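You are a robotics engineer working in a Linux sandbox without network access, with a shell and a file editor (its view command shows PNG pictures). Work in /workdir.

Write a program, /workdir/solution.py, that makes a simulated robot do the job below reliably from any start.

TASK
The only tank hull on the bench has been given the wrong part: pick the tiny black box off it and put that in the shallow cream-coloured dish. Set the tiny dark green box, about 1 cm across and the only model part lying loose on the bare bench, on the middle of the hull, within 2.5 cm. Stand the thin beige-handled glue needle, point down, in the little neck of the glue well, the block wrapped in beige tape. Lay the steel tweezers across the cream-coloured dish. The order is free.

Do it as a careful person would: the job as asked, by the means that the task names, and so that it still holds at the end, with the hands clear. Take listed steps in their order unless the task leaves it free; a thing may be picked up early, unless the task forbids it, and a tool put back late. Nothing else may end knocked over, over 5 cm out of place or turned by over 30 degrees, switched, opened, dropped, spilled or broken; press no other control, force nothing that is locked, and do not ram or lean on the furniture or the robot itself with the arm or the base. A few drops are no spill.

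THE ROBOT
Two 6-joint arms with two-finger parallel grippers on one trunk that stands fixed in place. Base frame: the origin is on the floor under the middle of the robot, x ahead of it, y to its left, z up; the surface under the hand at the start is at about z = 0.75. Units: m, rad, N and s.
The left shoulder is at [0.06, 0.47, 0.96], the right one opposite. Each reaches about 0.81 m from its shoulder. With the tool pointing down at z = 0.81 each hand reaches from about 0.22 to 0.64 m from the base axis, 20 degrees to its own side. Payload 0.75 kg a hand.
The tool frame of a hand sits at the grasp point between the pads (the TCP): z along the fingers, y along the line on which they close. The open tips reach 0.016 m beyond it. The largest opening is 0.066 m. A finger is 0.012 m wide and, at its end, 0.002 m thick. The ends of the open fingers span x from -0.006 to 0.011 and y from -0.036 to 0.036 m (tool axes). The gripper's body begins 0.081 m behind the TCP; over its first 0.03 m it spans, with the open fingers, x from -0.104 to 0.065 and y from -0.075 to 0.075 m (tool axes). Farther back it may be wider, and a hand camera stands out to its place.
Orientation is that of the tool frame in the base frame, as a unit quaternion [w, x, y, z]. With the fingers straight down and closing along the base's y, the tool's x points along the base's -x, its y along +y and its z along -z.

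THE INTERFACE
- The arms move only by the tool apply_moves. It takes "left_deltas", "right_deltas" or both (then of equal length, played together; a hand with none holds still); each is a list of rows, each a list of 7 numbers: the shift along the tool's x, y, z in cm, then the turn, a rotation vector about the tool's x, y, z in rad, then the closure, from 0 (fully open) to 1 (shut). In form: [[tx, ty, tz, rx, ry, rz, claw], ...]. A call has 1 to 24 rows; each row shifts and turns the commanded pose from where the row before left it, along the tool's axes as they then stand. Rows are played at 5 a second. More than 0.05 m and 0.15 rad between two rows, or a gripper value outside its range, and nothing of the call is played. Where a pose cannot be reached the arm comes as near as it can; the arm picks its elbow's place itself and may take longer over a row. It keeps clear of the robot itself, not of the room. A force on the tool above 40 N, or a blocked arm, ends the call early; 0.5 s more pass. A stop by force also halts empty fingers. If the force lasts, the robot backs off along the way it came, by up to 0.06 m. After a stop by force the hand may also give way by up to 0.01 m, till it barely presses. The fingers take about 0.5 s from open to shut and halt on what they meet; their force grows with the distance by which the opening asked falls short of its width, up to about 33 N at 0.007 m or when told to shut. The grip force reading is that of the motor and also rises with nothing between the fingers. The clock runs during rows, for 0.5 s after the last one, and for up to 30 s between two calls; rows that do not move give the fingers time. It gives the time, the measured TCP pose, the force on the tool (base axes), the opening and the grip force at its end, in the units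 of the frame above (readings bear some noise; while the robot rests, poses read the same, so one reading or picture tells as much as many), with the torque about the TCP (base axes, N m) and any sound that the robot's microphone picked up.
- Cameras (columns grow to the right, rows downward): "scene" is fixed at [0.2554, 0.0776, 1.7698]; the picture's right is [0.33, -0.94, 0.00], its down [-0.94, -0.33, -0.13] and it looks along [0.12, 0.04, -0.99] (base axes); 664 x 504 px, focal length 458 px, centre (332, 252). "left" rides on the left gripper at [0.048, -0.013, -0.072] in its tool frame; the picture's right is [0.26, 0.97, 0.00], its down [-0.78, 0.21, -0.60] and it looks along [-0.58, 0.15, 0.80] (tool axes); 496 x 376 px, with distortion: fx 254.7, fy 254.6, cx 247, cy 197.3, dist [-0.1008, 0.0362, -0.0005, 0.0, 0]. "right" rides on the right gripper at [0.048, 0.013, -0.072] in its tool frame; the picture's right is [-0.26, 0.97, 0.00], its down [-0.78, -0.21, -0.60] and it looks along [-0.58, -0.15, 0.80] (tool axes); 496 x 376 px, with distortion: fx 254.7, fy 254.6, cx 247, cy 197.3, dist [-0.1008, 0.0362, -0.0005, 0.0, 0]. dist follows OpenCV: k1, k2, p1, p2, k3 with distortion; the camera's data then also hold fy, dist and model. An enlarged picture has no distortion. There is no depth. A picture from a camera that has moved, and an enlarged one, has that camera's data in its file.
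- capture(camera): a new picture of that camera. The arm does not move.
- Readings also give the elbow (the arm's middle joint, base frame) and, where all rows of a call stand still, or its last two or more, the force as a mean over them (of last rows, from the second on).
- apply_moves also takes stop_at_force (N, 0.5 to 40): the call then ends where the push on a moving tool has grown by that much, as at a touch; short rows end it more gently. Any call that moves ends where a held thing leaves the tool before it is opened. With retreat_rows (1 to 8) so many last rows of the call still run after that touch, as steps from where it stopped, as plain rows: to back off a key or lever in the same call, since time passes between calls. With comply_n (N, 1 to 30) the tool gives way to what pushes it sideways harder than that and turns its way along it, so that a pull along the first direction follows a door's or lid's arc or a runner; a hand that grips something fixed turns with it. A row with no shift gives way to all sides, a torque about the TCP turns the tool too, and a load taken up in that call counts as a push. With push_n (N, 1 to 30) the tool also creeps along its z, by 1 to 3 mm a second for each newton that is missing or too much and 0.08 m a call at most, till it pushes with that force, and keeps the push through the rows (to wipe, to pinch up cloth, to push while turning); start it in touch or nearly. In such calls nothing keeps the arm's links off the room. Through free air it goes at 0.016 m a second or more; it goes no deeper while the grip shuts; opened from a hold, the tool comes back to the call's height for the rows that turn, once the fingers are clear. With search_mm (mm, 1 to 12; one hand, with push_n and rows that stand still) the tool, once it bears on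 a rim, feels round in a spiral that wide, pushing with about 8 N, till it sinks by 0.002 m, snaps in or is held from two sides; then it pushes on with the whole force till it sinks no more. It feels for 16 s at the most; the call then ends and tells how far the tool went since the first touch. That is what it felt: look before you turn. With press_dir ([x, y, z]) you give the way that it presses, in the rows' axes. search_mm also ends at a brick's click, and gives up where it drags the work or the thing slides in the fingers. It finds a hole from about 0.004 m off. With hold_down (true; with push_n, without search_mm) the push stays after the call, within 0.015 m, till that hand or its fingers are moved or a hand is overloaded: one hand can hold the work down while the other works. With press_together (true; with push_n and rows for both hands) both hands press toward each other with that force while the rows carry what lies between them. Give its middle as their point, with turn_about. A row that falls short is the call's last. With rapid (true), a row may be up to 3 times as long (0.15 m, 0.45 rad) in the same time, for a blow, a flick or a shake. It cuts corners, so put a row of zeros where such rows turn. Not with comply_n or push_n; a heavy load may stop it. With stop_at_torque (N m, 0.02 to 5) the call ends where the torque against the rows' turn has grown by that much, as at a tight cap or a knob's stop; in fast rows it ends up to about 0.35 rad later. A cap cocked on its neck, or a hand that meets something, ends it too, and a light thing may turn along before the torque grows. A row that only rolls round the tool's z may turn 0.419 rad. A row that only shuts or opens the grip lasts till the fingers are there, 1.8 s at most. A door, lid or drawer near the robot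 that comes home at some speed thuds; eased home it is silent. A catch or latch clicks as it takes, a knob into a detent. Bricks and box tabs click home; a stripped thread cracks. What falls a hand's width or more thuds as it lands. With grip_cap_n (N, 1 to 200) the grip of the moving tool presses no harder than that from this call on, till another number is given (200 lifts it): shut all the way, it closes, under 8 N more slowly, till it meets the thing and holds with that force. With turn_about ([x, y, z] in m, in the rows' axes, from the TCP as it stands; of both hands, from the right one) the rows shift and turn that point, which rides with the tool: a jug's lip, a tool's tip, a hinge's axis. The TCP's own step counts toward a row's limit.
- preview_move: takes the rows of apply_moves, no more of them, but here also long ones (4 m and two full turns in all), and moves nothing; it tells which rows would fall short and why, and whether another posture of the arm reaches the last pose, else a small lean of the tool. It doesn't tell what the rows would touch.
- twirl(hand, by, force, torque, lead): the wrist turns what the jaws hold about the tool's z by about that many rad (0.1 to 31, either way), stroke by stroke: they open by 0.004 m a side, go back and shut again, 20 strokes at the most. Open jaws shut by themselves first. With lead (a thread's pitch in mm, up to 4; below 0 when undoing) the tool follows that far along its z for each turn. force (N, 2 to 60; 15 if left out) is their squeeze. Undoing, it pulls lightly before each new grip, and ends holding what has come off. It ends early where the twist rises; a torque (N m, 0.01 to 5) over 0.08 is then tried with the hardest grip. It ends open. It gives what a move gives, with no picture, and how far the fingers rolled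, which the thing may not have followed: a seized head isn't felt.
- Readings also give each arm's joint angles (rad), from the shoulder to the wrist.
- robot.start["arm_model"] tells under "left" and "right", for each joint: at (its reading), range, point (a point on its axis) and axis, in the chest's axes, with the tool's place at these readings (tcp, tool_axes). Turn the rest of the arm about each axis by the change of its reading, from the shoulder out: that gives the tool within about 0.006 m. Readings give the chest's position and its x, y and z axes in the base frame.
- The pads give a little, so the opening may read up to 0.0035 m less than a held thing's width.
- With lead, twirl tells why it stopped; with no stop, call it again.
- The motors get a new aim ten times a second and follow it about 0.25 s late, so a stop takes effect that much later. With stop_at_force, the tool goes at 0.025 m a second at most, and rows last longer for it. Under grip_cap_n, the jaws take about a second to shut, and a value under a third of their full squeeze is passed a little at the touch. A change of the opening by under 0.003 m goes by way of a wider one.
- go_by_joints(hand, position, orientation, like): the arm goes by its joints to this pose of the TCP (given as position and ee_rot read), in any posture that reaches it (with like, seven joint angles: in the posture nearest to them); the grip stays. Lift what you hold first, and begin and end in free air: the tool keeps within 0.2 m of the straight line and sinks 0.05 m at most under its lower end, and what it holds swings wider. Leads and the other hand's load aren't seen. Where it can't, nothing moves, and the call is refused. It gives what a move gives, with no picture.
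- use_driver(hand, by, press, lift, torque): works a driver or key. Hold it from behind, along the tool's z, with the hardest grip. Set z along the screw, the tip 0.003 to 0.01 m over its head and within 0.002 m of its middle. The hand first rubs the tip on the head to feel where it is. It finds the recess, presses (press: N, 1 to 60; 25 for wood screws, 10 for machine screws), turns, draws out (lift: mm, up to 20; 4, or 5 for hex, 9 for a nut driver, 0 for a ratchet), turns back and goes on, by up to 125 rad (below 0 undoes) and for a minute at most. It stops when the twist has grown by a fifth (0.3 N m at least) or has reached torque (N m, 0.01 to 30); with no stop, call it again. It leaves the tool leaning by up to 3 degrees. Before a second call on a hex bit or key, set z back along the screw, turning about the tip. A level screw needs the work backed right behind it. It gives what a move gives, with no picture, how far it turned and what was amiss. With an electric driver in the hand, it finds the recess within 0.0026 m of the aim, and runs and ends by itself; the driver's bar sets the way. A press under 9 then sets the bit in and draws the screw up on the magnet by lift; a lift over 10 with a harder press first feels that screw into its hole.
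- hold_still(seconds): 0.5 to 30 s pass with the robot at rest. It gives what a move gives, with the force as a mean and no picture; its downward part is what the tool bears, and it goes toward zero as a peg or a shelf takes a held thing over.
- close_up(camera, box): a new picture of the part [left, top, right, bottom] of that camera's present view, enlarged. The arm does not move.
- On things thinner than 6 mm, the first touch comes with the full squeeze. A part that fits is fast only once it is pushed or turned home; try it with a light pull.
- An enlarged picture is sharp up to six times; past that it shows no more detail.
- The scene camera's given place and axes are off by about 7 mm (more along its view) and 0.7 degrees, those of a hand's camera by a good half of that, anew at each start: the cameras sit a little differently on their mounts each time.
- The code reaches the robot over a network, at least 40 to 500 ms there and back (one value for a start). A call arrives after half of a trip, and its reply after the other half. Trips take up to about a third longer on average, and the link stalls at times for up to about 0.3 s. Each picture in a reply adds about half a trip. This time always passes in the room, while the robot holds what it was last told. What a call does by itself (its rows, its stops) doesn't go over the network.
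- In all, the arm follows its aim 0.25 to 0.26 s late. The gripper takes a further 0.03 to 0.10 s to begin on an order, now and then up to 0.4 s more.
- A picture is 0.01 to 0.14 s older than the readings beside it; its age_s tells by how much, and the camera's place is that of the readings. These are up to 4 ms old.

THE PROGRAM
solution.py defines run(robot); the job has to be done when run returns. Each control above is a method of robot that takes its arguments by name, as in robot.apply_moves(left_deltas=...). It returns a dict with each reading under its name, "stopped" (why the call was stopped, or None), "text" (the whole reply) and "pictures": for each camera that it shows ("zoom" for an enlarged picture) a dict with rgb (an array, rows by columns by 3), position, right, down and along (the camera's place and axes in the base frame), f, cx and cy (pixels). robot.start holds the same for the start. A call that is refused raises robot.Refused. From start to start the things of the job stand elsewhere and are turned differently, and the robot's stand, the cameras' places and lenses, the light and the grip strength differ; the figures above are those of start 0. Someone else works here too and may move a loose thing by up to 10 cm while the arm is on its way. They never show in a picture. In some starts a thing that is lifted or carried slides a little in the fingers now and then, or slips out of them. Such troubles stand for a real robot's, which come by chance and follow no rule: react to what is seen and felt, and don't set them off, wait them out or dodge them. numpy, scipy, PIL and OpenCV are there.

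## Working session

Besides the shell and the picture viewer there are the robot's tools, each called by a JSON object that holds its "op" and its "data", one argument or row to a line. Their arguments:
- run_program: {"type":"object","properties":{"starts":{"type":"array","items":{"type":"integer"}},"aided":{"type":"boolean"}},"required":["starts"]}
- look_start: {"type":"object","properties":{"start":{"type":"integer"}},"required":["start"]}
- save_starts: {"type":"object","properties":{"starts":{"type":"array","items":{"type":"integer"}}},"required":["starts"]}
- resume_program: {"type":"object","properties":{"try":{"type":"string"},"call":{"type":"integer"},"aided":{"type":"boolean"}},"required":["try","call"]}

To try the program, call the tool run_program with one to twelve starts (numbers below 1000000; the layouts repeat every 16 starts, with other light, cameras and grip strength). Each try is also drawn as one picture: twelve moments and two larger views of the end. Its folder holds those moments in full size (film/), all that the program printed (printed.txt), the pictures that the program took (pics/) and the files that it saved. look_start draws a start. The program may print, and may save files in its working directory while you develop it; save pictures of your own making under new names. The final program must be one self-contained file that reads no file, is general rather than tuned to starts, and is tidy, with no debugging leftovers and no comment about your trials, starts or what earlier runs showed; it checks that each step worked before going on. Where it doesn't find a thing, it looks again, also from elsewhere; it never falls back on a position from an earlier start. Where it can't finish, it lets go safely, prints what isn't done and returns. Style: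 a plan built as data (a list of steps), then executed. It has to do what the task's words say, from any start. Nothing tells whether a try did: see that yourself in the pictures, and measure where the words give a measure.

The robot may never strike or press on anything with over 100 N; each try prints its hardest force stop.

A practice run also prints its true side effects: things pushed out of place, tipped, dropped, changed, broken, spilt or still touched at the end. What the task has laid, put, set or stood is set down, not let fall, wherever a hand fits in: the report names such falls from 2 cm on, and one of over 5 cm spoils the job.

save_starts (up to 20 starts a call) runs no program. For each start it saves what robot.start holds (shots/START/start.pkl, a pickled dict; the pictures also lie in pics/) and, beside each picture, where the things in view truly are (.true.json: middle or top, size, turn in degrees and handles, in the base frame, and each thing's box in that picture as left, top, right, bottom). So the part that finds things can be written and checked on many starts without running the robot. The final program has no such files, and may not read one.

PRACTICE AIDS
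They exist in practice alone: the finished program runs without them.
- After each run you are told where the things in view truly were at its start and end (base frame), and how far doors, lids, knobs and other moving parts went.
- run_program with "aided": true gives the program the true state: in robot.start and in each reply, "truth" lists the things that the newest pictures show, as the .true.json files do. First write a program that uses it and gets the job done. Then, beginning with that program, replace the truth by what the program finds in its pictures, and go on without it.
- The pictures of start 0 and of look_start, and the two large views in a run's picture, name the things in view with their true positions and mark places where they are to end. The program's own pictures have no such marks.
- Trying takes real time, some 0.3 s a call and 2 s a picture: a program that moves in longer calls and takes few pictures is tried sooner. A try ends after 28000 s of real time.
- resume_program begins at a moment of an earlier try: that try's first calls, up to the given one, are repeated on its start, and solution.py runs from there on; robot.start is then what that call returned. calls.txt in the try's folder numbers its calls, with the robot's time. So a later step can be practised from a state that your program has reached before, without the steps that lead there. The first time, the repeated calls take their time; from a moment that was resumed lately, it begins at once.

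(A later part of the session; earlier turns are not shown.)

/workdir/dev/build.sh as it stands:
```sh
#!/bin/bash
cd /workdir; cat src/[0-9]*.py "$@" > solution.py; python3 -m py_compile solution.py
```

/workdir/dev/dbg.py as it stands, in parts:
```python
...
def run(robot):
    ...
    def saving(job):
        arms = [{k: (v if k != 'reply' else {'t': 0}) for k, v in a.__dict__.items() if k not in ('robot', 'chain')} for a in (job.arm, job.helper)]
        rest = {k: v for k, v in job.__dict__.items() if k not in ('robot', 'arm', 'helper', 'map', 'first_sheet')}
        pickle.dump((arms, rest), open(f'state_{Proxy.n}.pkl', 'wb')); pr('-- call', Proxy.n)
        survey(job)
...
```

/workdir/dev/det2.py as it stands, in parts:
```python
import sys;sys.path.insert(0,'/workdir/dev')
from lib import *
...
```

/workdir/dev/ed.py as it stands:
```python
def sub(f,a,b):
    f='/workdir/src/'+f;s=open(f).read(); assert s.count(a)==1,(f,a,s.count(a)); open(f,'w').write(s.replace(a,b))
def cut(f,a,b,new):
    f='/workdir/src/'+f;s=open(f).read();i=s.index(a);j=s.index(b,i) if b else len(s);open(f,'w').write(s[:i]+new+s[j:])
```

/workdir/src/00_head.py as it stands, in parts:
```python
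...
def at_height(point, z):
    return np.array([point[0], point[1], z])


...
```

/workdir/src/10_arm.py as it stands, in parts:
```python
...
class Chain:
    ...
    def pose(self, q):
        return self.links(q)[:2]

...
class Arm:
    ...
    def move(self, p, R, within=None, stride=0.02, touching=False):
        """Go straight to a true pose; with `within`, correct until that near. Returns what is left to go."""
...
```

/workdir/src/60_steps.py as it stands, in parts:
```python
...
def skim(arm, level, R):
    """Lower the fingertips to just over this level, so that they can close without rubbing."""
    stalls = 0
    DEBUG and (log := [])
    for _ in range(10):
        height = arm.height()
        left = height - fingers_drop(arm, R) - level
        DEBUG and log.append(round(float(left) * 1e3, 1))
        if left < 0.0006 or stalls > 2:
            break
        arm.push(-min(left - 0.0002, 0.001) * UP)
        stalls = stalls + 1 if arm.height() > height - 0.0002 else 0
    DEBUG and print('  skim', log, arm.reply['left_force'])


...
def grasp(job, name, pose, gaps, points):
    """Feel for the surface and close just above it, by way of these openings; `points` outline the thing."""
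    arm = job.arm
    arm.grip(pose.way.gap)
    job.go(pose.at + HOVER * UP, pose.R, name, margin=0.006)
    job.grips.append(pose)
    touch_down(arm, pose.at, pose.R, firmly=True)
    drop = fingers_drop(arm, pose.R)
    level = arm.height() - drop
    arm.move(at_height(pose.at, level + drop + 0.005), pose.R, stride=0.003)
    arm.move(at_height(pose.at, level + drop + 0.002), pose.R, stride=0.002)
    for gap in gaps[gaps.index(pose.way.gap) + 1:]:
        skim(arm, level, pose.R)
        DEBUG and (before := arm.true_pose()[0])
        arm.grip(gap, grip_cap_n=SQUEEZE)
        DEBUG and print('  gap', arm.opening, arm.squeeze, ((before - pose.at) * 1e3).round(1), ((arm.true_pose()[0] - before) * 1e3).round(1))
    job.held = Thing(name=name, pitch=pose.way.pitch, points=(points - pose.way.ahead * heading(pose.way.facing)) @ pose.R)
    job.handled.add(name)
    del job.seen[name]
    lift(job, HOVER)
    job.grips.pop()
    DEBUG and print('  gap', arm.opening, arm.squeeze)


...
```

{"op": "run_program", "data": {
  "starts": [44,46,47,40,34,37,51,45]
}}

```text
start 44: the program ran to its end; ended at 426 s after 272 calls; force stops 0; side effects: none; picture: runs/028_start44/film.png
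truly, at the start (base frame, m): glue needle middle [0.32, 0.186, 0.752], turned 0.0 degrees; taped glue well middle [0.327, 0.05, 0.769], turned -90.0 degrees; stowage box middle [0.43, 0.22, 0.765], turned -90.0 degrees; dish flaps top [0.501, 0.368, 0.751], turned -19.0 degrees; stowage box middle [0.432, 0.321, 0.751], turned 0.0 degrees; glue-stained reject hull middle [0.43, 0.22, 0.759], turned 0.0 degrees; steel tweezers middle [0.419, 0.171, 0.754], turned -4.0 degrees; taped flap dish middle [0.501, 0.368, 0.756], turned -19.0 degrees; mud flap middle [0.48, 0.376, 0.754], turned -98.0 degrees; mud flap middle [0.49, 0.382, 0.754], turned 80.0 degrees; mud flap middle [0.496, 0.37, 0.754], turned 12.0 degrees; mud flap middle [0.487, 0.359, 0.752], turned 17.0 degrees; mud flap middle [0.5, 0.362, 0.752], turned -166.0 degrees; mud flap middle [0.506, 0.374, 0.752], turned -93.0 degrees; mud flap middle [0.517, 0.376, 0.752], turned 175.0 degrees; spare wheel middle [0.532, 0.366, 0.753], turned -19.0 degrees
truly, at the end (base frame, m): glue needle middle [0.33, 0.054, 0.788], turned 40.0 degrees; taped glue well middle [0.327, 0.05, 0.769], turned -90.0 degrees; dish flaps top [0.501, 0.367, 0.751], turned -19.0 degrees; stowage box middle [0.432, 0.219, 0.765], turned 89.0 degrees; glue-stained reject hull middle [0.431, 0.22, 0.759], turned 0.0 degrees; steel tweezers middle [0.501, 0.371, 0.767], turned 165.0 degrees; taped flap dish middle [0.501, 0.367, 0.756], turned -19.0 degrees; counting scale middle [0.31, -0.63, 0.759], turned -87.0 degrees; counting scale tare button middle [0.227, -0.689, 0.769], slid to -0.0 (shut 0.0, open 0.002); reject bin middle [0.555, -0.42, 0.813], turned -90.0 degrees; hatch dish middle [0.286, -0.17, 0.757], turned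 -90.0 degrees
truly, parts that move: dial turns from 0 (shut) to 355 (open) degrees: 0 at the start, 0 to 0 on the way, 0 at the end; tweezer arm turns from 0 (shut) to 6 (open) degrees: -0 at the start, -0 to 6.1 on the way, -0 at the end; counting scale tare button slides from 0 (shut) to 2 (open) mm: -0 at the start, -0 to -0 on the way, -0 at the end

start 46: the program ran to its end; ended at 415 s after 244 calls; force stops 0; side effects: none; picture: runs/028_start46/film.png
truly, at the start (base frame, m): glue needle middle [0.32, 0.136, 0.752], turned 0.0 degrees; taped glue well middle [0.327, 0.0, 0.769], turned -90.0 degrees; stowage box middle [0.43, 0.17, 0.765], turned -90.0 degrees; dish flaps top [0.46, 0.342, 0.751], turned -82.0 degrees; stowage box middle [0.419, 0.271, 0.751], turned -68.0 degrees; glue-stained reject hull middle [0.43, 0.17, 0.759], turned 0.0 degrees; steel tweezers middle [0.66, 0.236, 0.754], turned 167.0 degrees; taped flap dish middle [0.46, 0.342, 0.756], turned -82.0 degrees; lid middle [0.474, -0.002, 0.868], turned 70.0 degrees; lid middle [0.5, 0.05, 0.878], turned -134.0 degrees; glue bottle middle [0.474, -0.002, 0.811], turned 70.0 degrees; glue remover bottle middle [0.5, 0.05, 0.816], turned -134.0 degrees; hatch cover middle [0.383, -0.066, 0.752], turned -90.0 degrees; hatch cover middle [0.395, -0.06, 0.752], turned -50.0 degrees; hatch cover middle [0.404, -0.069, 0.755], turned -20.0 degrees; hatch cover middle [0.387, -0.082, 0.755], turned 110.0 degrees
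truly, at the end (base frame, m): glue needle middle [0.322, 0.137, 0.752], turned -1.0 degrees; taped glue well middle [0.327, 0.0, 0.769], turned -90.0 degrees; dish flaps top [0.468, 0.339, 0.751], turned -83.0 degrees; stowage box middle [0.424, 0.168, 0.765], turned -89.0 degrees; glue-stained reject hull middle [0.427, 0.17, 0.759], turned 0.0 degrees; steel tweezers middle [0.462, 0.342, 0.767], turned -165.0 degrees; taped flap dish middle [0.468, 0.339, 0.756], turned -83.0 degrees; black dipping cap middle [0.274, 0.023, 0.754], turned -90.0 degrees; tow hook middle [0.269, -0.033, 0.754], turned -92.0 degrees; tow hook middle [0.275, -0.036, 0.754], turned 163.0 degrees; tow hook middle [0.282, -0.039, 0.754], turned -51.0 degrees; tow hook middle [0.263, -0.035, 0.754], turned -90.0 degrees; tow hook middle [0.256, -0.033, 0.754], turned 47.0 degrees; tow hook middle [0.274, -0.041, 0.754], turned 135.0 degrees; tow hook middle [0.281, -0.045, 0.754], turned -40.0 degrees; tow hook middle [0.259, -0.036, 0.752], turned 47.0 degrees
truly, parts that move: tweezer arm turns from 0 (shut) to 6 (open) degrees: -0 at the start, -0 to 6.1 on the way, -0 at the end
Trouble: the fingers do not hold the needle
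Trouble CRASH ~~~~^^^^^
  File "solution.py", line 1611, in work
    while any(attempt(job, job.survey) for _ in range(3)):
          ~~~^^^^^^^^^^^^^^^^^^^^^^^^^^^^^^^^^^^^^^^^^^^^
  File "solution.py", line 1611, in <genexpr>
    while any(attempt(job, job.survey) for _ in range(3)):
              ~~~~~~~^^^^^^^^^^^^^^^^^
  File "solution.py", line 1580, in attempt
    action(*arguments)
    ~~~~~~^^^^^^^^^^^^
  File "solution.py", line 1655, in saving
    pickle.dump((arms, rest), open(f'state_{Proxy.n}.pkl', 'wb')); pr('-- call', Proxy.n)
    ~~~~~~~~~~~^^^^^^^^^^^^^^^^^^^^^^^^^^^^^^^^^^^^^^^^^^^^^^^^^^
_pickle.PicklingError: Can't pickle <class '<run_path>.Way'>: import of module '<run_path>' failed

start 47: the program ran to its end; ended at 142 s after 83 calls; force stops 0; side effects: none; picture: runs/028_start47/film.png
truly, at the start (base frame, m): glue needle middle [0.32, 0.136, 0.752], turned 0.0 degrees; taped glue well middle [0.327, 0.0, 0.769], turned -90.0 degrees; stowage box middle [0.43, 0.17, 0.765], turned -90.0 degrees; dish flaps top [0.447, 0.261, 0.751], turned 13.0 degrees; glue-stained reject hull middle [0.43, 0.17, 0.759], turned 0.0 degrees; steel tweezers middle [0.605, 0.15, 0.754], turned 123.0 degrees; taped flap dish middle [0.447, 0.261, 0.756], turned 13.0 degrees; lid middle [0.474, -0.002, 0.868], turned 70.0 degrees; lid middle [0.5, 0.05, 0.878], turned -134.0 degrees; glue bottle middle [0.474, -0.002, 0.811], turned 70.0 degrees; hatch cover middle [0.383, -0.066, 0.752], turned -90.0 degrees; hatch cover middle [0.395, -0.06, 0.752], turned -50.0 degrees; glue remover bottle middle [0.5, 0.05, 0.816], turned -134.0 degrees; hatch cover middle [0.404, -0.069, 0.755], turned -20.0 degrees; hatch cover middle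 [0.387, -0.082, 0.755], turned 110.0 degrees; spare wheel middle [0.387, -0.081, 0.753], turned -90.0 degrees
truly, at the end (base frame, m): glue needle middle [0.32, 0.136, 0.752], turned 0.0 degrees; taped glue well middle [0.327, 0.0, 0.769], turned -90.0 degrees; stowage box middle [0.43, 0.17, 0.765], turned -90.0 degrees; dish flaps top [0.447, 0.261, 0.751], turned 13.0 degrees; glue-stained reject hull middle [0.43, 0.17, 0.759], turned 0.0 degrees; steel tweezers middle [0.605, 0.15, 0.754], turned 123.0 degrees; taped flap dish middle [0.447, 0.261, 0.756], turned 13.0 degrees; mud flap middle [0.449, 0.256, 0.752], turned -134.0 degrees; mud flap middle [0.441, 0.26, 0.754], turned 44.0 degrees; mud flap middle [0.43, 0.267, 0.754], turned 112.0 degrees; mud flap middle [0.448, 0.269, 0.752], turned -61.0 degrees; glue remover bottle middle [0.5, 0.05, 0.816], turned -134.0 degrees; mud flap middle [0.457, 0.276, 0.752], turned -153.0 degrees; spare wheel middle [0.474, 0.276, 0.753], turned 13.0 degrees; lid middle [0.5, 0.05, 0.878], turned -134.0 degrees; glue bottle middle [0.474, -0.002, 0.811], turned 70.0 degrees
Trouble: the fingers do not hold the black box
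Trouble CRASH ~~~~^^^^^
  File "solution.py", line 1611, in work
    while any(attempt(job, job.survey) for _ in range(3)):
          ~~~^^^^^^^^^^^^^^^^^^^^^^^^^^^^^^^^^^^^^^^^^^^^
  File "solution.py", line 1611, in <genexpr>
    while any(attempt(job, job.survey) for _ in range(3)):
              ~~~~~~~^^^^^^^^^^^^^^^^^
  File "solution.py", line 1580, in attempt
    action(*arguments)
    ~~~~~~^^^^^^^^^^^^
  File "solution.py", line 1655, in saving
    pickle.dump((arms, rest), open(f'state_{Proxy.n}.pkl', 'wb')); pr('-- call', Proxy.n)
    ~~~~~~~~~~~^^^^^^^^^^^^^^^^^^^^^^^^^^^^^^^^^^^^^^^^^^^^^^^^^^
_pickle.PicklingError: Can't pickle <class '<run_path>.Way'>: import of module '<run_path>' failed

start 40: the program ran to its end; ended at 355 s after 192 calls; force stops 0; side effects: none; picture: runs/028_start40/film.png
truly, at the start (base frame, m): glue needle middle [0.32, 0.136, 0.752], turned 0.0 degrees; taped glue well middle [0.327, 0.0, 0.769], turned -90.0 degrees; stowage box middle [0.43, 0.17, 0.765], turned -90.0 degrees; dish flaps top [0.634, 0.259, 0.751], turned 117.0 degrees; glue-stained reject hull middle [0.43, 0.17, 0.759], turned 0.0 degrees; steel tweezers middle [0.646, 0.118, 0.754], turned -125.0 degrees; taped flap dish middle [0.634, 0.259, 0.756], turned 117.0 degrees; lid middle [0.474, -0.002, 0.868], turned 70.0 degrees; lid middle [0.5, 0.05, 0.878], turned -134.0 degrees; glue bottle middle [0.474, -0.002, 0.811], turned 70.0 degrees; glue remover bottle middle [0.5, 0.05, 0.816], turned -134.0 degrees; hatch cover middle [0.383, -0.066, 0.752], turned -90.0 degrees; hatch cover middle [0.395, -0.06, 0.752], turned -50.0 degrees; hatch cover middle [0.404, -0.069, 0.755], turned -20.0 degrees; hatch cover middle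 [0.387, -0.082, 0.755], turned 110.0 degrees; black dipping cap middle [0.274, 0.023, 0.754], turned -90.0 degrees
truly, at the end (base frame, m): glue needle middle [0.32, 0.136, 0.752], turned 0.0 degrees; taped glue well middle [0.327, 0.0, 0.769], turned -90.0 degrees; stowage box middle [0.636, 0.283, 0.753], turned -16.0 degrees; dish flaps top [0.634, 0.259, 0.751], turned 117.0 degrees; glue-stained reject hull middle [0.428, 0.169, 0.759], turned 0.0 degrees; steel tweezers middle [0.702, 0.14, 0.754], turned -148.0 degrees; taped flap dish middle [0.634, 0.259, 0.756], turned 117.0 degrees; tweezer arm middle [0.705, 0.133, 0.754], turned to -0.0 degrees (shut 0.0, open 6.0); mud flap middle [0.643, 0.238, 0.752], turned -111.0 degrees; mud flap middle [0.644, 0.239, 0.754], turned 37.0 degrees; hatch cover middle [0.613, 0.235, 0.752], turned 117.0 degrees; mud flap middle [0.632, 0.241, 0.754], turned -144.0 degrees; mud flap middle [0.631, 0.242, 0.752], turned 149.0 degrees; mud flap middle [0.636, 0.253, 0.752], turned 148.0 degrees; mud flap middle [0.636, 0.254, 0.754], turned 147.0 degrees; mud flap middle [0.651, 0.256, 0.752], turned 153.0 degrees
truly, parts that move: tweezer arm turns from 0 (shut) to 6 (open) degrees: -0 at the start, -0 to -0 on the way, -0 at the end
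Trouble: the fingers do not hold the tweezers
Trouble CRASH ~~~~^^^^^
  File "solution.py", line 1611, in work
    while any(attempt(job, job.survey) for _ in range(3)):
          ~~~^^^^^^^^^^^^^^^^^^^^^^^^^^^^^^^^^^^^^^^^^^^^
  File "solution.py", line 1611, in <genexpr>
    while any(attempt(job, job.survey) for _ in range(3)):
              ~~~~~~~^^^^^^^^^^^^^^^^^
  File "solution.py", line 1580, in attempt
    action(*arguments)
    ~~~~~~^^^^^^^^^^^^
  File "solution.py", line 1655, in saving
    pickle.dump((arms, rest), open(f'state_{Proxy.n}.pkl', 'wb')); pr('-- call', Proxy.n)
    ~~~~~~~~~~~^^^^^^^^^^^^^^^^^^^^^^^^^^^^^^^^^^^^^^^^^^^^^^^^^^
_pickle.PicklingError: Can't pickle <class '<run_path>.Way'>: import of module '<run_path>' failed

start 34: the program ran to its end; ended at 289 s after 171 calls; force stops 0; side effects: none; picture: runs/028_start34/film.png
truly, at the start (base frame, m): glue needle middle [0.32, 0.136, 0.752], turned 0.0 degrees; taped glue well middle [0.366, 0.051, 0.769], turned 82.0 degrees; dish flaps top [0.397, 0.263, 0.751], turned -86.0 degrees; stowage box middle [0.32, 0.236, 0.751], turned 133.0 degrees; glue-stained reject hull middle [0.43, 0.17, 0.759], turned 0.0 degrees; steel tweezers middle [0.58, 0.132, 0.754], turned 153.0 degrees; taped flap dish middle [0.397, 0.263, 0.756], turned -86.0 degrees; lid middle [0.474, -0.002, 0.868], turned 70.0 degrees; lid middle [0.5, 0.05, 0.878], turned -134.0 degrees; black dipping cap middle [0.274, 0.023, 0.754], turned -90.0 degrees; hook dish middle [0.261, -0.062, 0.757], turned -90.0 degrees; glue bottle middle [0.474, -0.002, 0.811], turned 70.0 degrees; hatch cover middle [0.395, -0.06, 0.752], turned -50.0 degrees; plate dish middle [0.33, -0.133, 0.757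], turned -90.0 degrees; wheel dish middle [0.407, -0.079, 0.757], turned -90.0 degrees; glue remover bottle middle [0.5, 0.05, 0.816], turned -134.0 degrees
truly, at the end (base frame, m): glue needle middle [0.32, 0.136, 0.752], turned 0.0 degrees; taped glue well middle [0.366, 0.051, 0.769], turned 82.0 degrees; dish flaps top [0.396, 0.263, 0.751], turned -86.0 degrees; steel tweezers middle [0.58, 0.132, 0.754], turned 153.0 degrees; taped flap dish middle [0.396, 0.263, 0.756], turned -86.0 degrees; tweezer arm middle [0.576, 0.126, 0.754], turned to -0.0 degrees (shut 0.0, open 6.0); glue remover bottle middle [0.5, 0.05, 0.816], turned -134.0 degrees; lid middle [0.5, 0.05, 0.878], turned -134.0 degrees; glue bottle middle [0.474, -0.002, 0.811], turned 70.0 degrees; lid middle [0.474, -0.002, 0.868], turned 70.0 degrees; bag of spare wheels middle [0.558, -0.082, 0.754]; spare wheel middle [0.406, 0.233, 0.753], turned -86.0 degrees; mud flap middle [0.409, 0.251, 0.752], turned 108.0 degrees; mud flap middle [0.403, 0.26, 0.752], turned -160.0 degrees; mud flap middle [0.405, 0.278, 0.754], turned 13.0 degrees; domed cream lid middle [0.484, -0.091, 0.779], turned -90.0 degrees
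truly, parts that move: dial turns from 0 (shut) to 355 (open) degrees: 0 at the start, 0 to 0 on the way, 0 at the end; tweezer arm turns from 0 (shut) to 6 (open) degrees: -0 at the start, -0 to -0 on the way, -0 at the end
Trouble: the fingers do not hold the tweezers
Trouble CRASH ~~~~^^^^^
  File "solution.py", line 1611, in work
    while any(attempt(job, job.survey) for _ in range(3)):
          ~~~^^^^^^^^^^^^^^^^^^^^^^^^^^^^^^^^^^^^^^^^^^^^
  File "solution.py", line 1611, in <genexpr>
    while any(attempt(job, job.survey) for _ in range(3)):
              ~~~~~~~^^^^^^^^^^^^^^^^^
  File "solution.py", line 1580, in attempt
    action(*arguments)
    ~~~~~~^^^^^^^^^^^^
  File "solution.py", line 1655, in saving
    pickle.dump((arms, rest), open(f'state_{Proxy.n}.pkl', 'wb')); pr('-- call', Proxy.n)
    ~~~~~~~~~~~^^^^^^^^^^^^^^^^^^^^^^^^^^^^^^^^^^^^^^^^^^^^^^^^^^
_pickle.PicklingError: Can't pickle <class '<run_path>.Way'>: import of module '<run_path>' failed

start 37: the program ran to its end; ended at 141 s after 81 calls; force stops 0; side effects: none; picture: runs/028_start37/film.png
truly, at the start (base frame, m): glue needle middle [0.32, 0.136, 0.752], turned 0.0 degrees; taped glue well middle [0.327, 0.0, 0.769], turned -90.0 degrees; stowage box middle [0.43, 0.17, 0.765], turned -90.0 degrees; dish flaps top [0.557, 0.276, 0.751], turned 151.0 degrees; glue-stained reject hull middle [0.43, 0.17, 0.759], turned 0.0 degrees; steel tweezers middle [0.443, 0.113, 0.754], turned 175.0 degrees; taped flap dish middle [0.557, 0.276, 0.756], turned 151.0 degrees; lid middle [0.474, -0.002, 0.868], turned 70.0 degrees; lid middle [0.5, 0.05, 0.878], turned -134.0 degrees; glue bottle middle [0.474, -0.002, 0.811], turned 70.0 degrees; glue remover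 bottle middle [0.5, 0.05, 0.816], turned -134.0 degrees; black dipping cap middle [0.274, 0.023, 0.754], turned -90.0 degrees; hatch cover middle [0.395, -0.06, 0.752], turned -50.0 degrees; hatch cover middle [0.383, -0.066, 0.752], turned -90.0 degrees; hatch cover middle [0.404, -0.069, 0.755], turned -20.0 degrees; hatch cover middle [0.387, -0.082, 0.755], turned 110.0 degrees
truly, at the end (base frame, m): glue needle middle [0.32, 0.136, 0.752], turned 0.0 degrees; taped glue well middle [0.327, 0.0, 0.769], turned -90.0 degrees; stowage box middle [0.43, 0.17, 0.765], turned -90.0 degrees; dish flaps top [0.557, 0.276, 0.751], turned 151.0 degrees; glue-stained reject hull middle [0.43, 0.17, 0.759], turned 0.0 degrees; steel tweezers middle [0.443, 0.113, 0.754], turned 175.0 degrees; taped flap dish middle [0.557, 0.276, 0.756], turned 151.0 degrees; tweezer arm middle [0.442, 0.105, 0.754], turned to -0.0 degrees (shut 0.0, open 6.0); glue remover bottle middle [0.5, 0.05, 0.816], turned -134.0 degrees; lid middle [0.5, 0.05, 0.878], turned -134.0 degrees; mud flap middle [0.54, 0.271, 0.752], turned -15.0 degrees; spare wheel middle [0.527, 0.283, 0.753], turned 151.0 degrees; mud flap middle [0.551, 0.271, 0.752], turned 77.0 degrees; glue bottle middle [0.474, -0.002, 0.811], turned 70.0 degrees; mud flap middle [0.565, 0.26, 0.754], turned -110.0 degrees; mud flap middle [0.562, 0.273, 0.754], turned -178.0 degrees
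truly, parts that move: tweezer arm turns from 0 (shut) to 6 (open) degrees: -0 at the start, -0 to -0 on the way, -0 at the end; dial turns from 0 (shut) to 355 (open) degrees: 0 at the start, 0 to 0 on the way, 0 at the end
Trouble: the fingers do not hold the black box
Trouble CRASH ~~~~^^^^^
  File "solution.py", line 1611, in work
    while any(attempt(job, job.survey) for _ in range(3)):
          ~~~^^^^^^^^^^^^^^^^^^^^^^^^^^^^^^^^^^^^^^^^^^^^
  File "solution.py", line 1611, in <genexpr>
    while any(attempt(job, job.survey) for _ in range(3)):
              ~~~~~~~^^^^^^^^^^^^^^^^^
  File "solution.py", line 1580, in attempt
    action(*arguments)
    ~~~~~~^^^^^^^^^^^^
  File "solution.py", line 1655, in saving
    pickle.dump((arms, rest), open(f'state_{Proxy.n}.pkl', 'wb')); pr('-- call', Proxy.n)
    ~~~~~~~~~~~^^^^^^^^^^^^^^^^^^^^^^^^^^^^^^^^^^^^^^^^^^^^^^^^^^
_pickle.PicklingError: Can't pickle <class '<run_path>.Way'>: import of module '<run_path>' failed

start 51: the program ran to its end; ended at 356 s after 199 calls; force stops 0; side effects: none; picture: runs/028_start51/film.png
truly, at the start (base frame, m): glue needle middle [0.32, 0.136, 0.752], turned 0.0 degrees; taped glue well middle [0.327, 0.0, 0.769], turned -90.0 degrees; stowage box middle [0.43, 0.17, 0.765], turned -90.0 degrees; dish flaps top [0.412, 0.349, 0.751], turned -116.0 degrees; glue-stained reject hull middle [0.43, 0.17, 0.759], turned 0.0 degrees; steel tweezers middle [0.636, 0.139, 0.754], turned 144.0 degrees; taped flap dish middle [0.412, 0.349, 0.756], turned -116.0 degrees; lid middle [0.474, -0.002, 0.868], turned 70.0 degrees; lid middle [0.5, 0.05, 0.878], turned -134.0 degrees; glue bottle middle [0.474, -0.002, 0.811], turned 70.0 degrees; glue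 remover bottle middle [0.5, 0.05, 0.816], turned -134.0 degrees; black dipping cap middle [0.274, 0.023, 0.754], turned -90.0 degrees; hatch cover middle [0.383, -0.066, 0.752], turned -90.0 degrees; hatch cover middle [0.395, -0.06, 0.752], turned -50.0 degrees; hatch cover middle [0.404, -0.069, 0.755], turned -20.0 degrees; hatch cover middle [0.387, -0.082, 0.755], turned 110.0 degrees
truly, at the end (base frame, m): glue needle middle [0.32, 0.136, 0.752], turned 0.0 degrees; taped glue well middle [0.327, 0.0, 0.769], turned -90.0 degrees; glue-stained reject hull middle [0.426, 0.168, 0.759], turned 0.0 degrees; steel tweezers middle [0.636, 0.139, 0.754], turned 144.0 degrees; taped flap dish middle [0.413, 0.349, 0.756], turned -116.0 degrees; tweezer arm middle [0.631, 0.134, 0.754], turned to -0.0 degrees (shut 0.0, open 6.0); glue remover bottle middle [0.5, 0.05, 0.816], turned -134.0 degrees; lid middle [0.5, 0.05, 0.878], turned -134.0 degrees; glue bottle middle [0.474, -0.002, 0.811], turned 70.0 degrees; lid middle [0.474, -0.002, 0.868], turned 70.0 degrees; bag of spare wheels middle [0.558, -0.082, 0.754]; domed cream lid middle [0.484, -0.091, 0.779], turned -90.0 degrees; hair tie middle [0.483, -0.094, 0.752]; counting scale middle [0.31, -0.68, 0.759], turned -87.0 degrees; wheel dish middle [0.407, -0.079, 0.757], turned -90.0 degrees; counting scale tare button middle [0.227, -0.739, 0.769], slid to -0.0 (shut 0.0, open 0.002)
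truly, parts that move: counting scale tare button slides from 0 (shut) to 2 (open) mm: -0 at the start, -0 to -0 on the way, -0 at the end; tweezer arm turns from 0 (shut) to 6 (open) degrees: -0 at the start, -0 to -0 on the way, -0 at the end
Trouble: the fingers do not hold the tweezers
Trouble CRASH ~~~~^^^^^
  File "solution.py", line 1611, in work
    while any(attempt(job, job.survey) for _ in range(3)):
          ~~~^^^^^^^^^^^^^^^^^^^^^^^^^^^^^^^^^^^^^^^^^^^^
  File "solution.py", line 1611, in <genexpr>
    while any(attempt(job, job.survey) for _ in range(3)):
              ~~~~~~~^^^^^^^^^^^^^^^^^
  File "solution.py", line 1580, in attempt
    action(*arguments)
    ~~~~~~^^^^^^^^^^^^
  File "solution.py", line 1655, in saving
    pickle.dump((arms, rest), open(f'state_{Proxy.n}.pkl', 'wb')); pr('-- call', Proxy.n)
    ~~~~~~~~~~~^^^^^^^^^^^^^^^^^^^^^^^^^^^^^^^^^^^^^^^^^^^^^^^^^^
_pickle.PicklingError: Can't pickle <class '<run_path>.Way'>: import of module '<run_path>' failed

start 45: the program ran to its end; ended at 150 s after 90 calls; force stops 0; side effects: none; picture: runs/028_start45/film.png
truly, at the start (base frame, m): glue needle middle [0.32, 0.136, 0.752], turned 0.0 degrees; taped glue well middle [0.327, 0.0, 0.769], turned -90.0 degrees; stowage box middle [0.43, 0.17, 0.765], turned -90.0 degrees; dish flaps top [0.475, 0.38, 0.751], turned 21.0 degrees; stowage box middle [0.408, 0.292, 0.751], turned 131.0 degrees; glue-stained reject hull middle [0.43, 0.17, 0.759], turned 0.0 degrees; steel tweezers middle [0.631, 0.09, 0.754], turned -39.0 degrees; taped flap dish middle [0.475, 0.38, 0.756], turned 21.0 degrees; lid middle [0.474, -0.002, 0.868], turned 70.0 degrees; black dipping cap middle [0.274, 0.023, 0.754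], turned -90.0 degrees; lid middle [0.5, 0.05, 0.878], turned -134.0 degrees; hook dish middle [0.261, -0.062, 0.757], turned -90.0 degrees; hatch cover middle [0.383, -0.066, 0.752], turned -90.0 degrees; glue bottle middle [0.474, -0.002, 0.811], turned 70.0 degrees; hatch cover middle [0.395, -0.06, 0.752], turned -50.0 degrees; wheel dish middle [0.407, -0.079, 0.757], turned -90.0 degrees
truly, at the end (base frame, m): glue needle middle [0.32, 0.136, 0.752], turned 0.0 degrees; taped glue well middle [0.327, 0.0, 0.769], turned -90.0 degrees; stowage box middle [0.431, 0.169, 0.765], turned -90.0 degrees; dish flaps top [0.475, 0.38, 0.751], turned 21.0 degrees; stowage box middle [0.408, 0.292, 0.751], turned 131.0 degrees; glue-stained reject hull middle [0.431, 0.169, 0.759], turned 0.0 degrees; steel tweezers middle [0.631, 0.09, 0.754], turned -39.0 degrees; taped flap dish middle [0.475, 0.38, 0.756], turned 21.0 degrees; glue remover bottle middle [0.5, 0.05, 0.816], turned -134.0 degrees; lid middle [0.5, 0.05, 0.878], turned -134.0 degrees; glue bottle middle [0.474, -0.002, 0.811], turned 70.0 degrees; lid middle [0.474, -0.002, 0.868], turned 70.0 degrees; mud flap middle [0.47, 0.364, 0.752], turned 56.0 degrees; mud flap middle [0.454, 0.373, 0.754], turned -59.0 degrees; mud flap middle [0.478, 0.375, 0.752], turned -127.0 degrees; mud flap middle [0.469, 0.379, 0.754], turned 51.0 degrees
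truly, parts that move: dial turns from 0 (shut) to 355 (open) degrees: 0 at the start, 0 to 0 on the way, 0 at the end
Trouble: the fingers do not hold the black box
Trouble CRASH ~~~~^^^^^
  File "solution.py", line 1611, in work
    while any(attempt(job, job.survey) for _ in range(3)):
          ~~~^^^^^^^^^^^^^^^^^^^^^^^^^^^^^^^^^^^^^^^^^^^^
  File "solution.py", line 1611, in <genexpr>
    while any(attempt(job, job.survey) for _ in range(3)):
              ~~~~~~~^^^^^^^^^^^^^^^^^
  File "solution.py", line 1580, in attempt
    action(*arguments)
    ~~~~~~^^^^^^^^^^^^
  File "solution.py", line 1655, in saving
    pickle.dump((arms, rest), open(f'state_{Proxy.n}.pkl', 'wb')); pr('-- call', Proxy.n)
    ~~~~~~~~~~~^^^^^^^^^^^^^^^^^^^^^^^^^^^^^^^^^^^^^^^^^^^^^^^^^^
_pickle.PicklingError: Can't pickle <class '<run_path>.Way'>: import of module '<run_path>' failed
```

```bash
cd /workdir; for s in 47 37 45 46 40 34 51 44; do echo "## $s"; grep "touch\|skim\|  gap\|==" runs/028_start$s/full.txt | sed 's/  */ /g; s/, /,/g' | awk '/==/{printf "\n%s", $0;next}{printf " |%s",$0}' | cut -c1-520 | tail -n $([ $s = 44 ] && echo 4 || echo 1); echo; done
```

```text
## 47
== black box 1 70.3 | touch [0.1,-0.1] -0.1 [0.7 0.6] [-0.9,0.1,8.1] | skim [2.3,2.6,2.9,3.1] [4.2,-4.7,-4.1] | gap 0.0101 0.0 [ 2. -2.6 3. ] [ 0. -0.2 0.2] | skim [3.3,3.5,3.7,3.9] [2.7,-1.1,-2.3] | gap 0.0081 0.2 [ 3. -4. 3.7] [ 0.3 -0.8 0.8] | skim [4.6,4.6,4.9,5.0] [-4.2,4.3,-0.3] | gap 0.0024 0.0 [ 3.8 -5.1 4.9] [ 0.1 -0.8 -0.1]

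## 37
== black box 1 70.7 | touch [0.7,0.2,0.0] 0.0 [ 0.5 -0.9] [-0.3,-0.1,10.7] | skim [2.3,3.2,3.7,4.1] [-0.9,1.3,-3.0] | gap 0.01 0.0 [ 2.9 -1. 4.1] [ 0.9 -1.4 0.4] | skim [4.5,4.6,4.6,4.8] [3.0,-2.3,-2.7] | gap 0.0077 0.1 [ 4.8 -3.1 4.8] [ 0.2 -0.2 0.3] | skim [5.1,5.4,5.6,5.7] [-4.6,3.4,0.6] | gap 0.0018 0.0 [ 5.5 -3.8 5.7] [ 1.2 -1. -0. ]

## 45
== black box 1 72.6 | touch [0.6,0.5,0.5] 0.5 [ 1.4 -0.4] [-8.3,5.5,7.2] | skim [2.1,1.9,2.0,2.2] [8.1,-6.7,-4.6] | gap 0.0111 0.1 [-1.3 -0.9 2.7] [ 0.2 -0. 0.2] | skim [2.4,2.5,2.5,2.6] [6.3,-3.7,-3.0] | gap 0.0074 0.1 [-0.3 -1.3 3.1] [ 0.1 -0.3 0.3] | skim [2.9,3.2,3.3,3.3] [1.6,-0.9,-0.3] | gap 0.002 0.1 [ 0.1 -2.1 3.8] [ 1.3 -0.6 0. ]

## 46
== needle 1 353.9 | touch [0.8,0.7,0.7] 0.8 [0.3 1. ] [-10.9,17.2,9.9] | skim [4.1,4.3,4.6,4.6] [0.5,-1.6,-2.5] | gap 0.0094 0.1 [0.2 1.3 7.2] [ 0.2 -0.9 -0.9] | skim [3.7,3.8,3.8,3.4,3.4,3.3,3.2] [0.6,-1.4,-1.1] | gap 0.0066 0.2 [ 1.5 -0.7 5.8] [-0. -0. 0.1] | skim [3.3,3.4,3.6,3.5] [-0.4,2.2,1.9] | gap 0.0 2.1 [ 1.7 -1.3 6.1] [ 0.3 -0.3 0.4]

## 40
== tweezers 1 270.5 | touch [0.3,0.3] 0.3 [-0.5 0.5] [7.7,-3.4,8.3] | skim [2.5,2.3,1.7,1.6,0.5] [-9.7,5.5,6.3] | gap 0.0156 0.0 [ 1.3 -0.4 7.8] [ 0.6 -0.2 -0.7] | skim [2.0,0.7,0.4] [-9.6,4.6,4.0] | gap 0.0089 0.0 [1.2 0.1 5.5] [ 0.3 -0.3 -0.8] | skim [1.3,0.7,0.7,0.4] [-22.8,11.1,5.3] | gap 0.0 17.6 [ 1.6 -0.2 3.8] [-0.3 0.7 -1.1]

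## 34
== tweezers 1 234.6 | touch [2.0,-0.0,-0.1] -0.1 [0.7 0.4] [-6.9,3.6,7.9] | skim [4.2,4.7,5.5,6.1] [8.2,-4.1,-4.5] | gap 0.0149 0.1 [ 3.1 -0.6 10.5] [ 0.2 -0.2 0.5] | skim [7.4,7.8,8.1,8.3] [5.1,-2.9,-2.7] | gap 0.0075 0.1 [ 3.8 -1.3 11.9] [ 0.1 -0.2 0.4] | skim [9.3,9.9,10.2,10.5] [1.8,-1.6,-1.5] | gap 0.0002 0.1 [ 4.7 -1.9 13.5] [ 0.7 -0.4 0.5]

## 51
== tweezers 1 270.3 | touch [0.9,1.0,1.1] 1.1 [-0.5 -0.2] [-8.2,4.4,8.5] | skim [4.7,5.5,6.2,6.8] [3.5,-1.8,-4.4] | gap 0.0148 0.0 [ 3. -0.4 10.8] [ 0.3 -0.2 0.8] | skim [7.7,8.0,8.4,9.2] [13.9,-7.5,-2.7] | gap 0.0096 0.0 [ 4.7 -1.2 13.1] [-0.2 -0. 0.2] | skim [9.4,9.5,9.8,10.0] [5.3,-3.1,-0.6] | gap 0.0 18.1 [ 4.9 -1.3 13.9] [ 0.4 -0.4 0.8]

## 44
== black box 1 68.3 | touch [0.8,-0.2,-0.3] -0.3 [0.4 0.4] [2.1,-1.9,10.1] | skim [3.2,3.2,3.3,3.3] [8.4,-5.1,-3.3] | gap 0.011 0.0 [ 0.7 -0.4 3. ] [ 0.1 -1.1 -1.3] | skim [2.1,2.1,2.1,2.2] [6.4,-2.8,-1.9] | gap 0.0067 0.1 [ 1. -1.7 1.8] [-0.3 -0.2 -0.1] | skim [2.1,2.1,2.1,2.1] [4.0,-2.9,-0.1] | gap 0.0044 14.2 [ 1. -2.1 1.8] [ 0.6 -0.6 0. ] | gap 0.0044 14.1 | touch [1.3,0.4,0.3] 0.3 [ 1.2 -0.3] [-10.6,2.4,7.2]
== green box 1 172.5 | touch [0.6,-0.3,-0.3] -0.3 [0.3 0.1] [0.9,0.9,12.1] | skim [2.7,1.6,0.6] [-6.5,2.7,5.9] | gap 0.0102 1.1 [1. 0.4 0.2] [-0.2 -0. -0.8] | skim [-0.2] [-1.9,0.1,4.8] | gap 0.0085 0.0 [ 0.8 0.4 -0.6] [ 1.2 -0.4 0.2] | skim [-0.0] [-9.4,3.7,3.5] | gap 0.0044 12.0 [ 2. 0. -0.4] [ 1.2 -0.3 0.1] | gap 0.0044 12.4 | touch [0.6,-0.1,-0.1] -0.1 [0.7 0.3] [2.1,-1.2,12.5]
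== tweezers 1 242.7 | touch [0.0,-1.0,-1.1] -1.1 [-0.1 -0.5] [1.1,-0.5,9.8] | skim [1.6,1.9,1.4,1.5,1.3,1.3] [11.3,-10.4,-2.8] | gap 0.0146 0.1 [ 1. -1.4 2.7] [-0.6 0.4 -0.8] | skim [1.3,1.3,1.3,1.3] [5.3,-3.6,-1.2] | gap 0.008 1.2 [ 0.7 -1.3 1.9] [ 0.3 -0.6 -0.2] | skim [1.7,1.8,1.7,1.9] [4.6,-2.8,-0.2] | gap 0.0037 13.4 [ 1.6 -2.5 1.9] [ 0.2 0.1 -0.2] | gap 0.0037 12.9 | touch [0.6,0.2] 0.2 [-0.4 -0.2] [5.5,-1.0,7.5]
== needle 1 328.7 | touch [-0.5,-0.5] -0.5 [0.5 1.1] [-0.1,1.1,8.2] | skim [2.4,1.7,0.8,-0.2] [-0.6,0.9,7.2] | gap 0.0103 2.6 [-0.8 0. 1.3] [1.3 0.2 0.1] | skim [-0.0] [-1.0,-0.4,7.4] | gap 0.0056 3.4 [0.5 0.2 1.4] [ 0.5 -0. -0. ] | skim [-0.1] [3.3,-3.7,7.3] | gap 0.0032 13.5 [1. 0.1 1.4] [-0.5 0. 0. ] | gap 0.0032 13.8
```

```bash
cd /workdir; cat > /tmp/e3.py <<'E'
import sys; sys.path.insert(0,'/workdir/dev')
from ed import *
sub('60_steps.py','''    arm.move(at_height(pose.at, level + drop + 0.005), pose.R, stride=0.003)
    arm.move(at_height(pose.at, level + drop + 0.002), pose.R, stride=0.002)
''','''    arm.move(at_height(pose.at, level + drop + 0.015), pose.R, stride=0.005)
    arm.move(at_height(pose.at, level + drop + 0.007), pose.R, within=0.0012, stride=0.005)
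    arm.move(at_height(pose.at, level + drop + 0.001), pose.R, stride=0.003, touching=True)
''')
sub('60_steps.py','left < 0.0006 or stalls > 2','left < 0.0006 or stalls > 3')
E
python3 /tmp/e3.py; sed -i "s/if k not in ('robot', 'arm', 'helper', 'map', 'first_sheet')/if k not in ('robot', 'arm', 'helper', 'map', 'first_sheet', 'grips')/" dev/dbg.py; dev/build.sh dev/dbg.py; grep -n grips dev/dbg.py | cut -c1-120
```

```text
24:        rest = {k: v for k, v in job.__dict__.items() if k not in ('robot', 'arm', 'helper', 'map', 'first_sheet', 'g
31:            job = Job.__new__(Job); job.handled = {'green box'}; job.grips = []; job.__dict__.update(rest); job.robot
```

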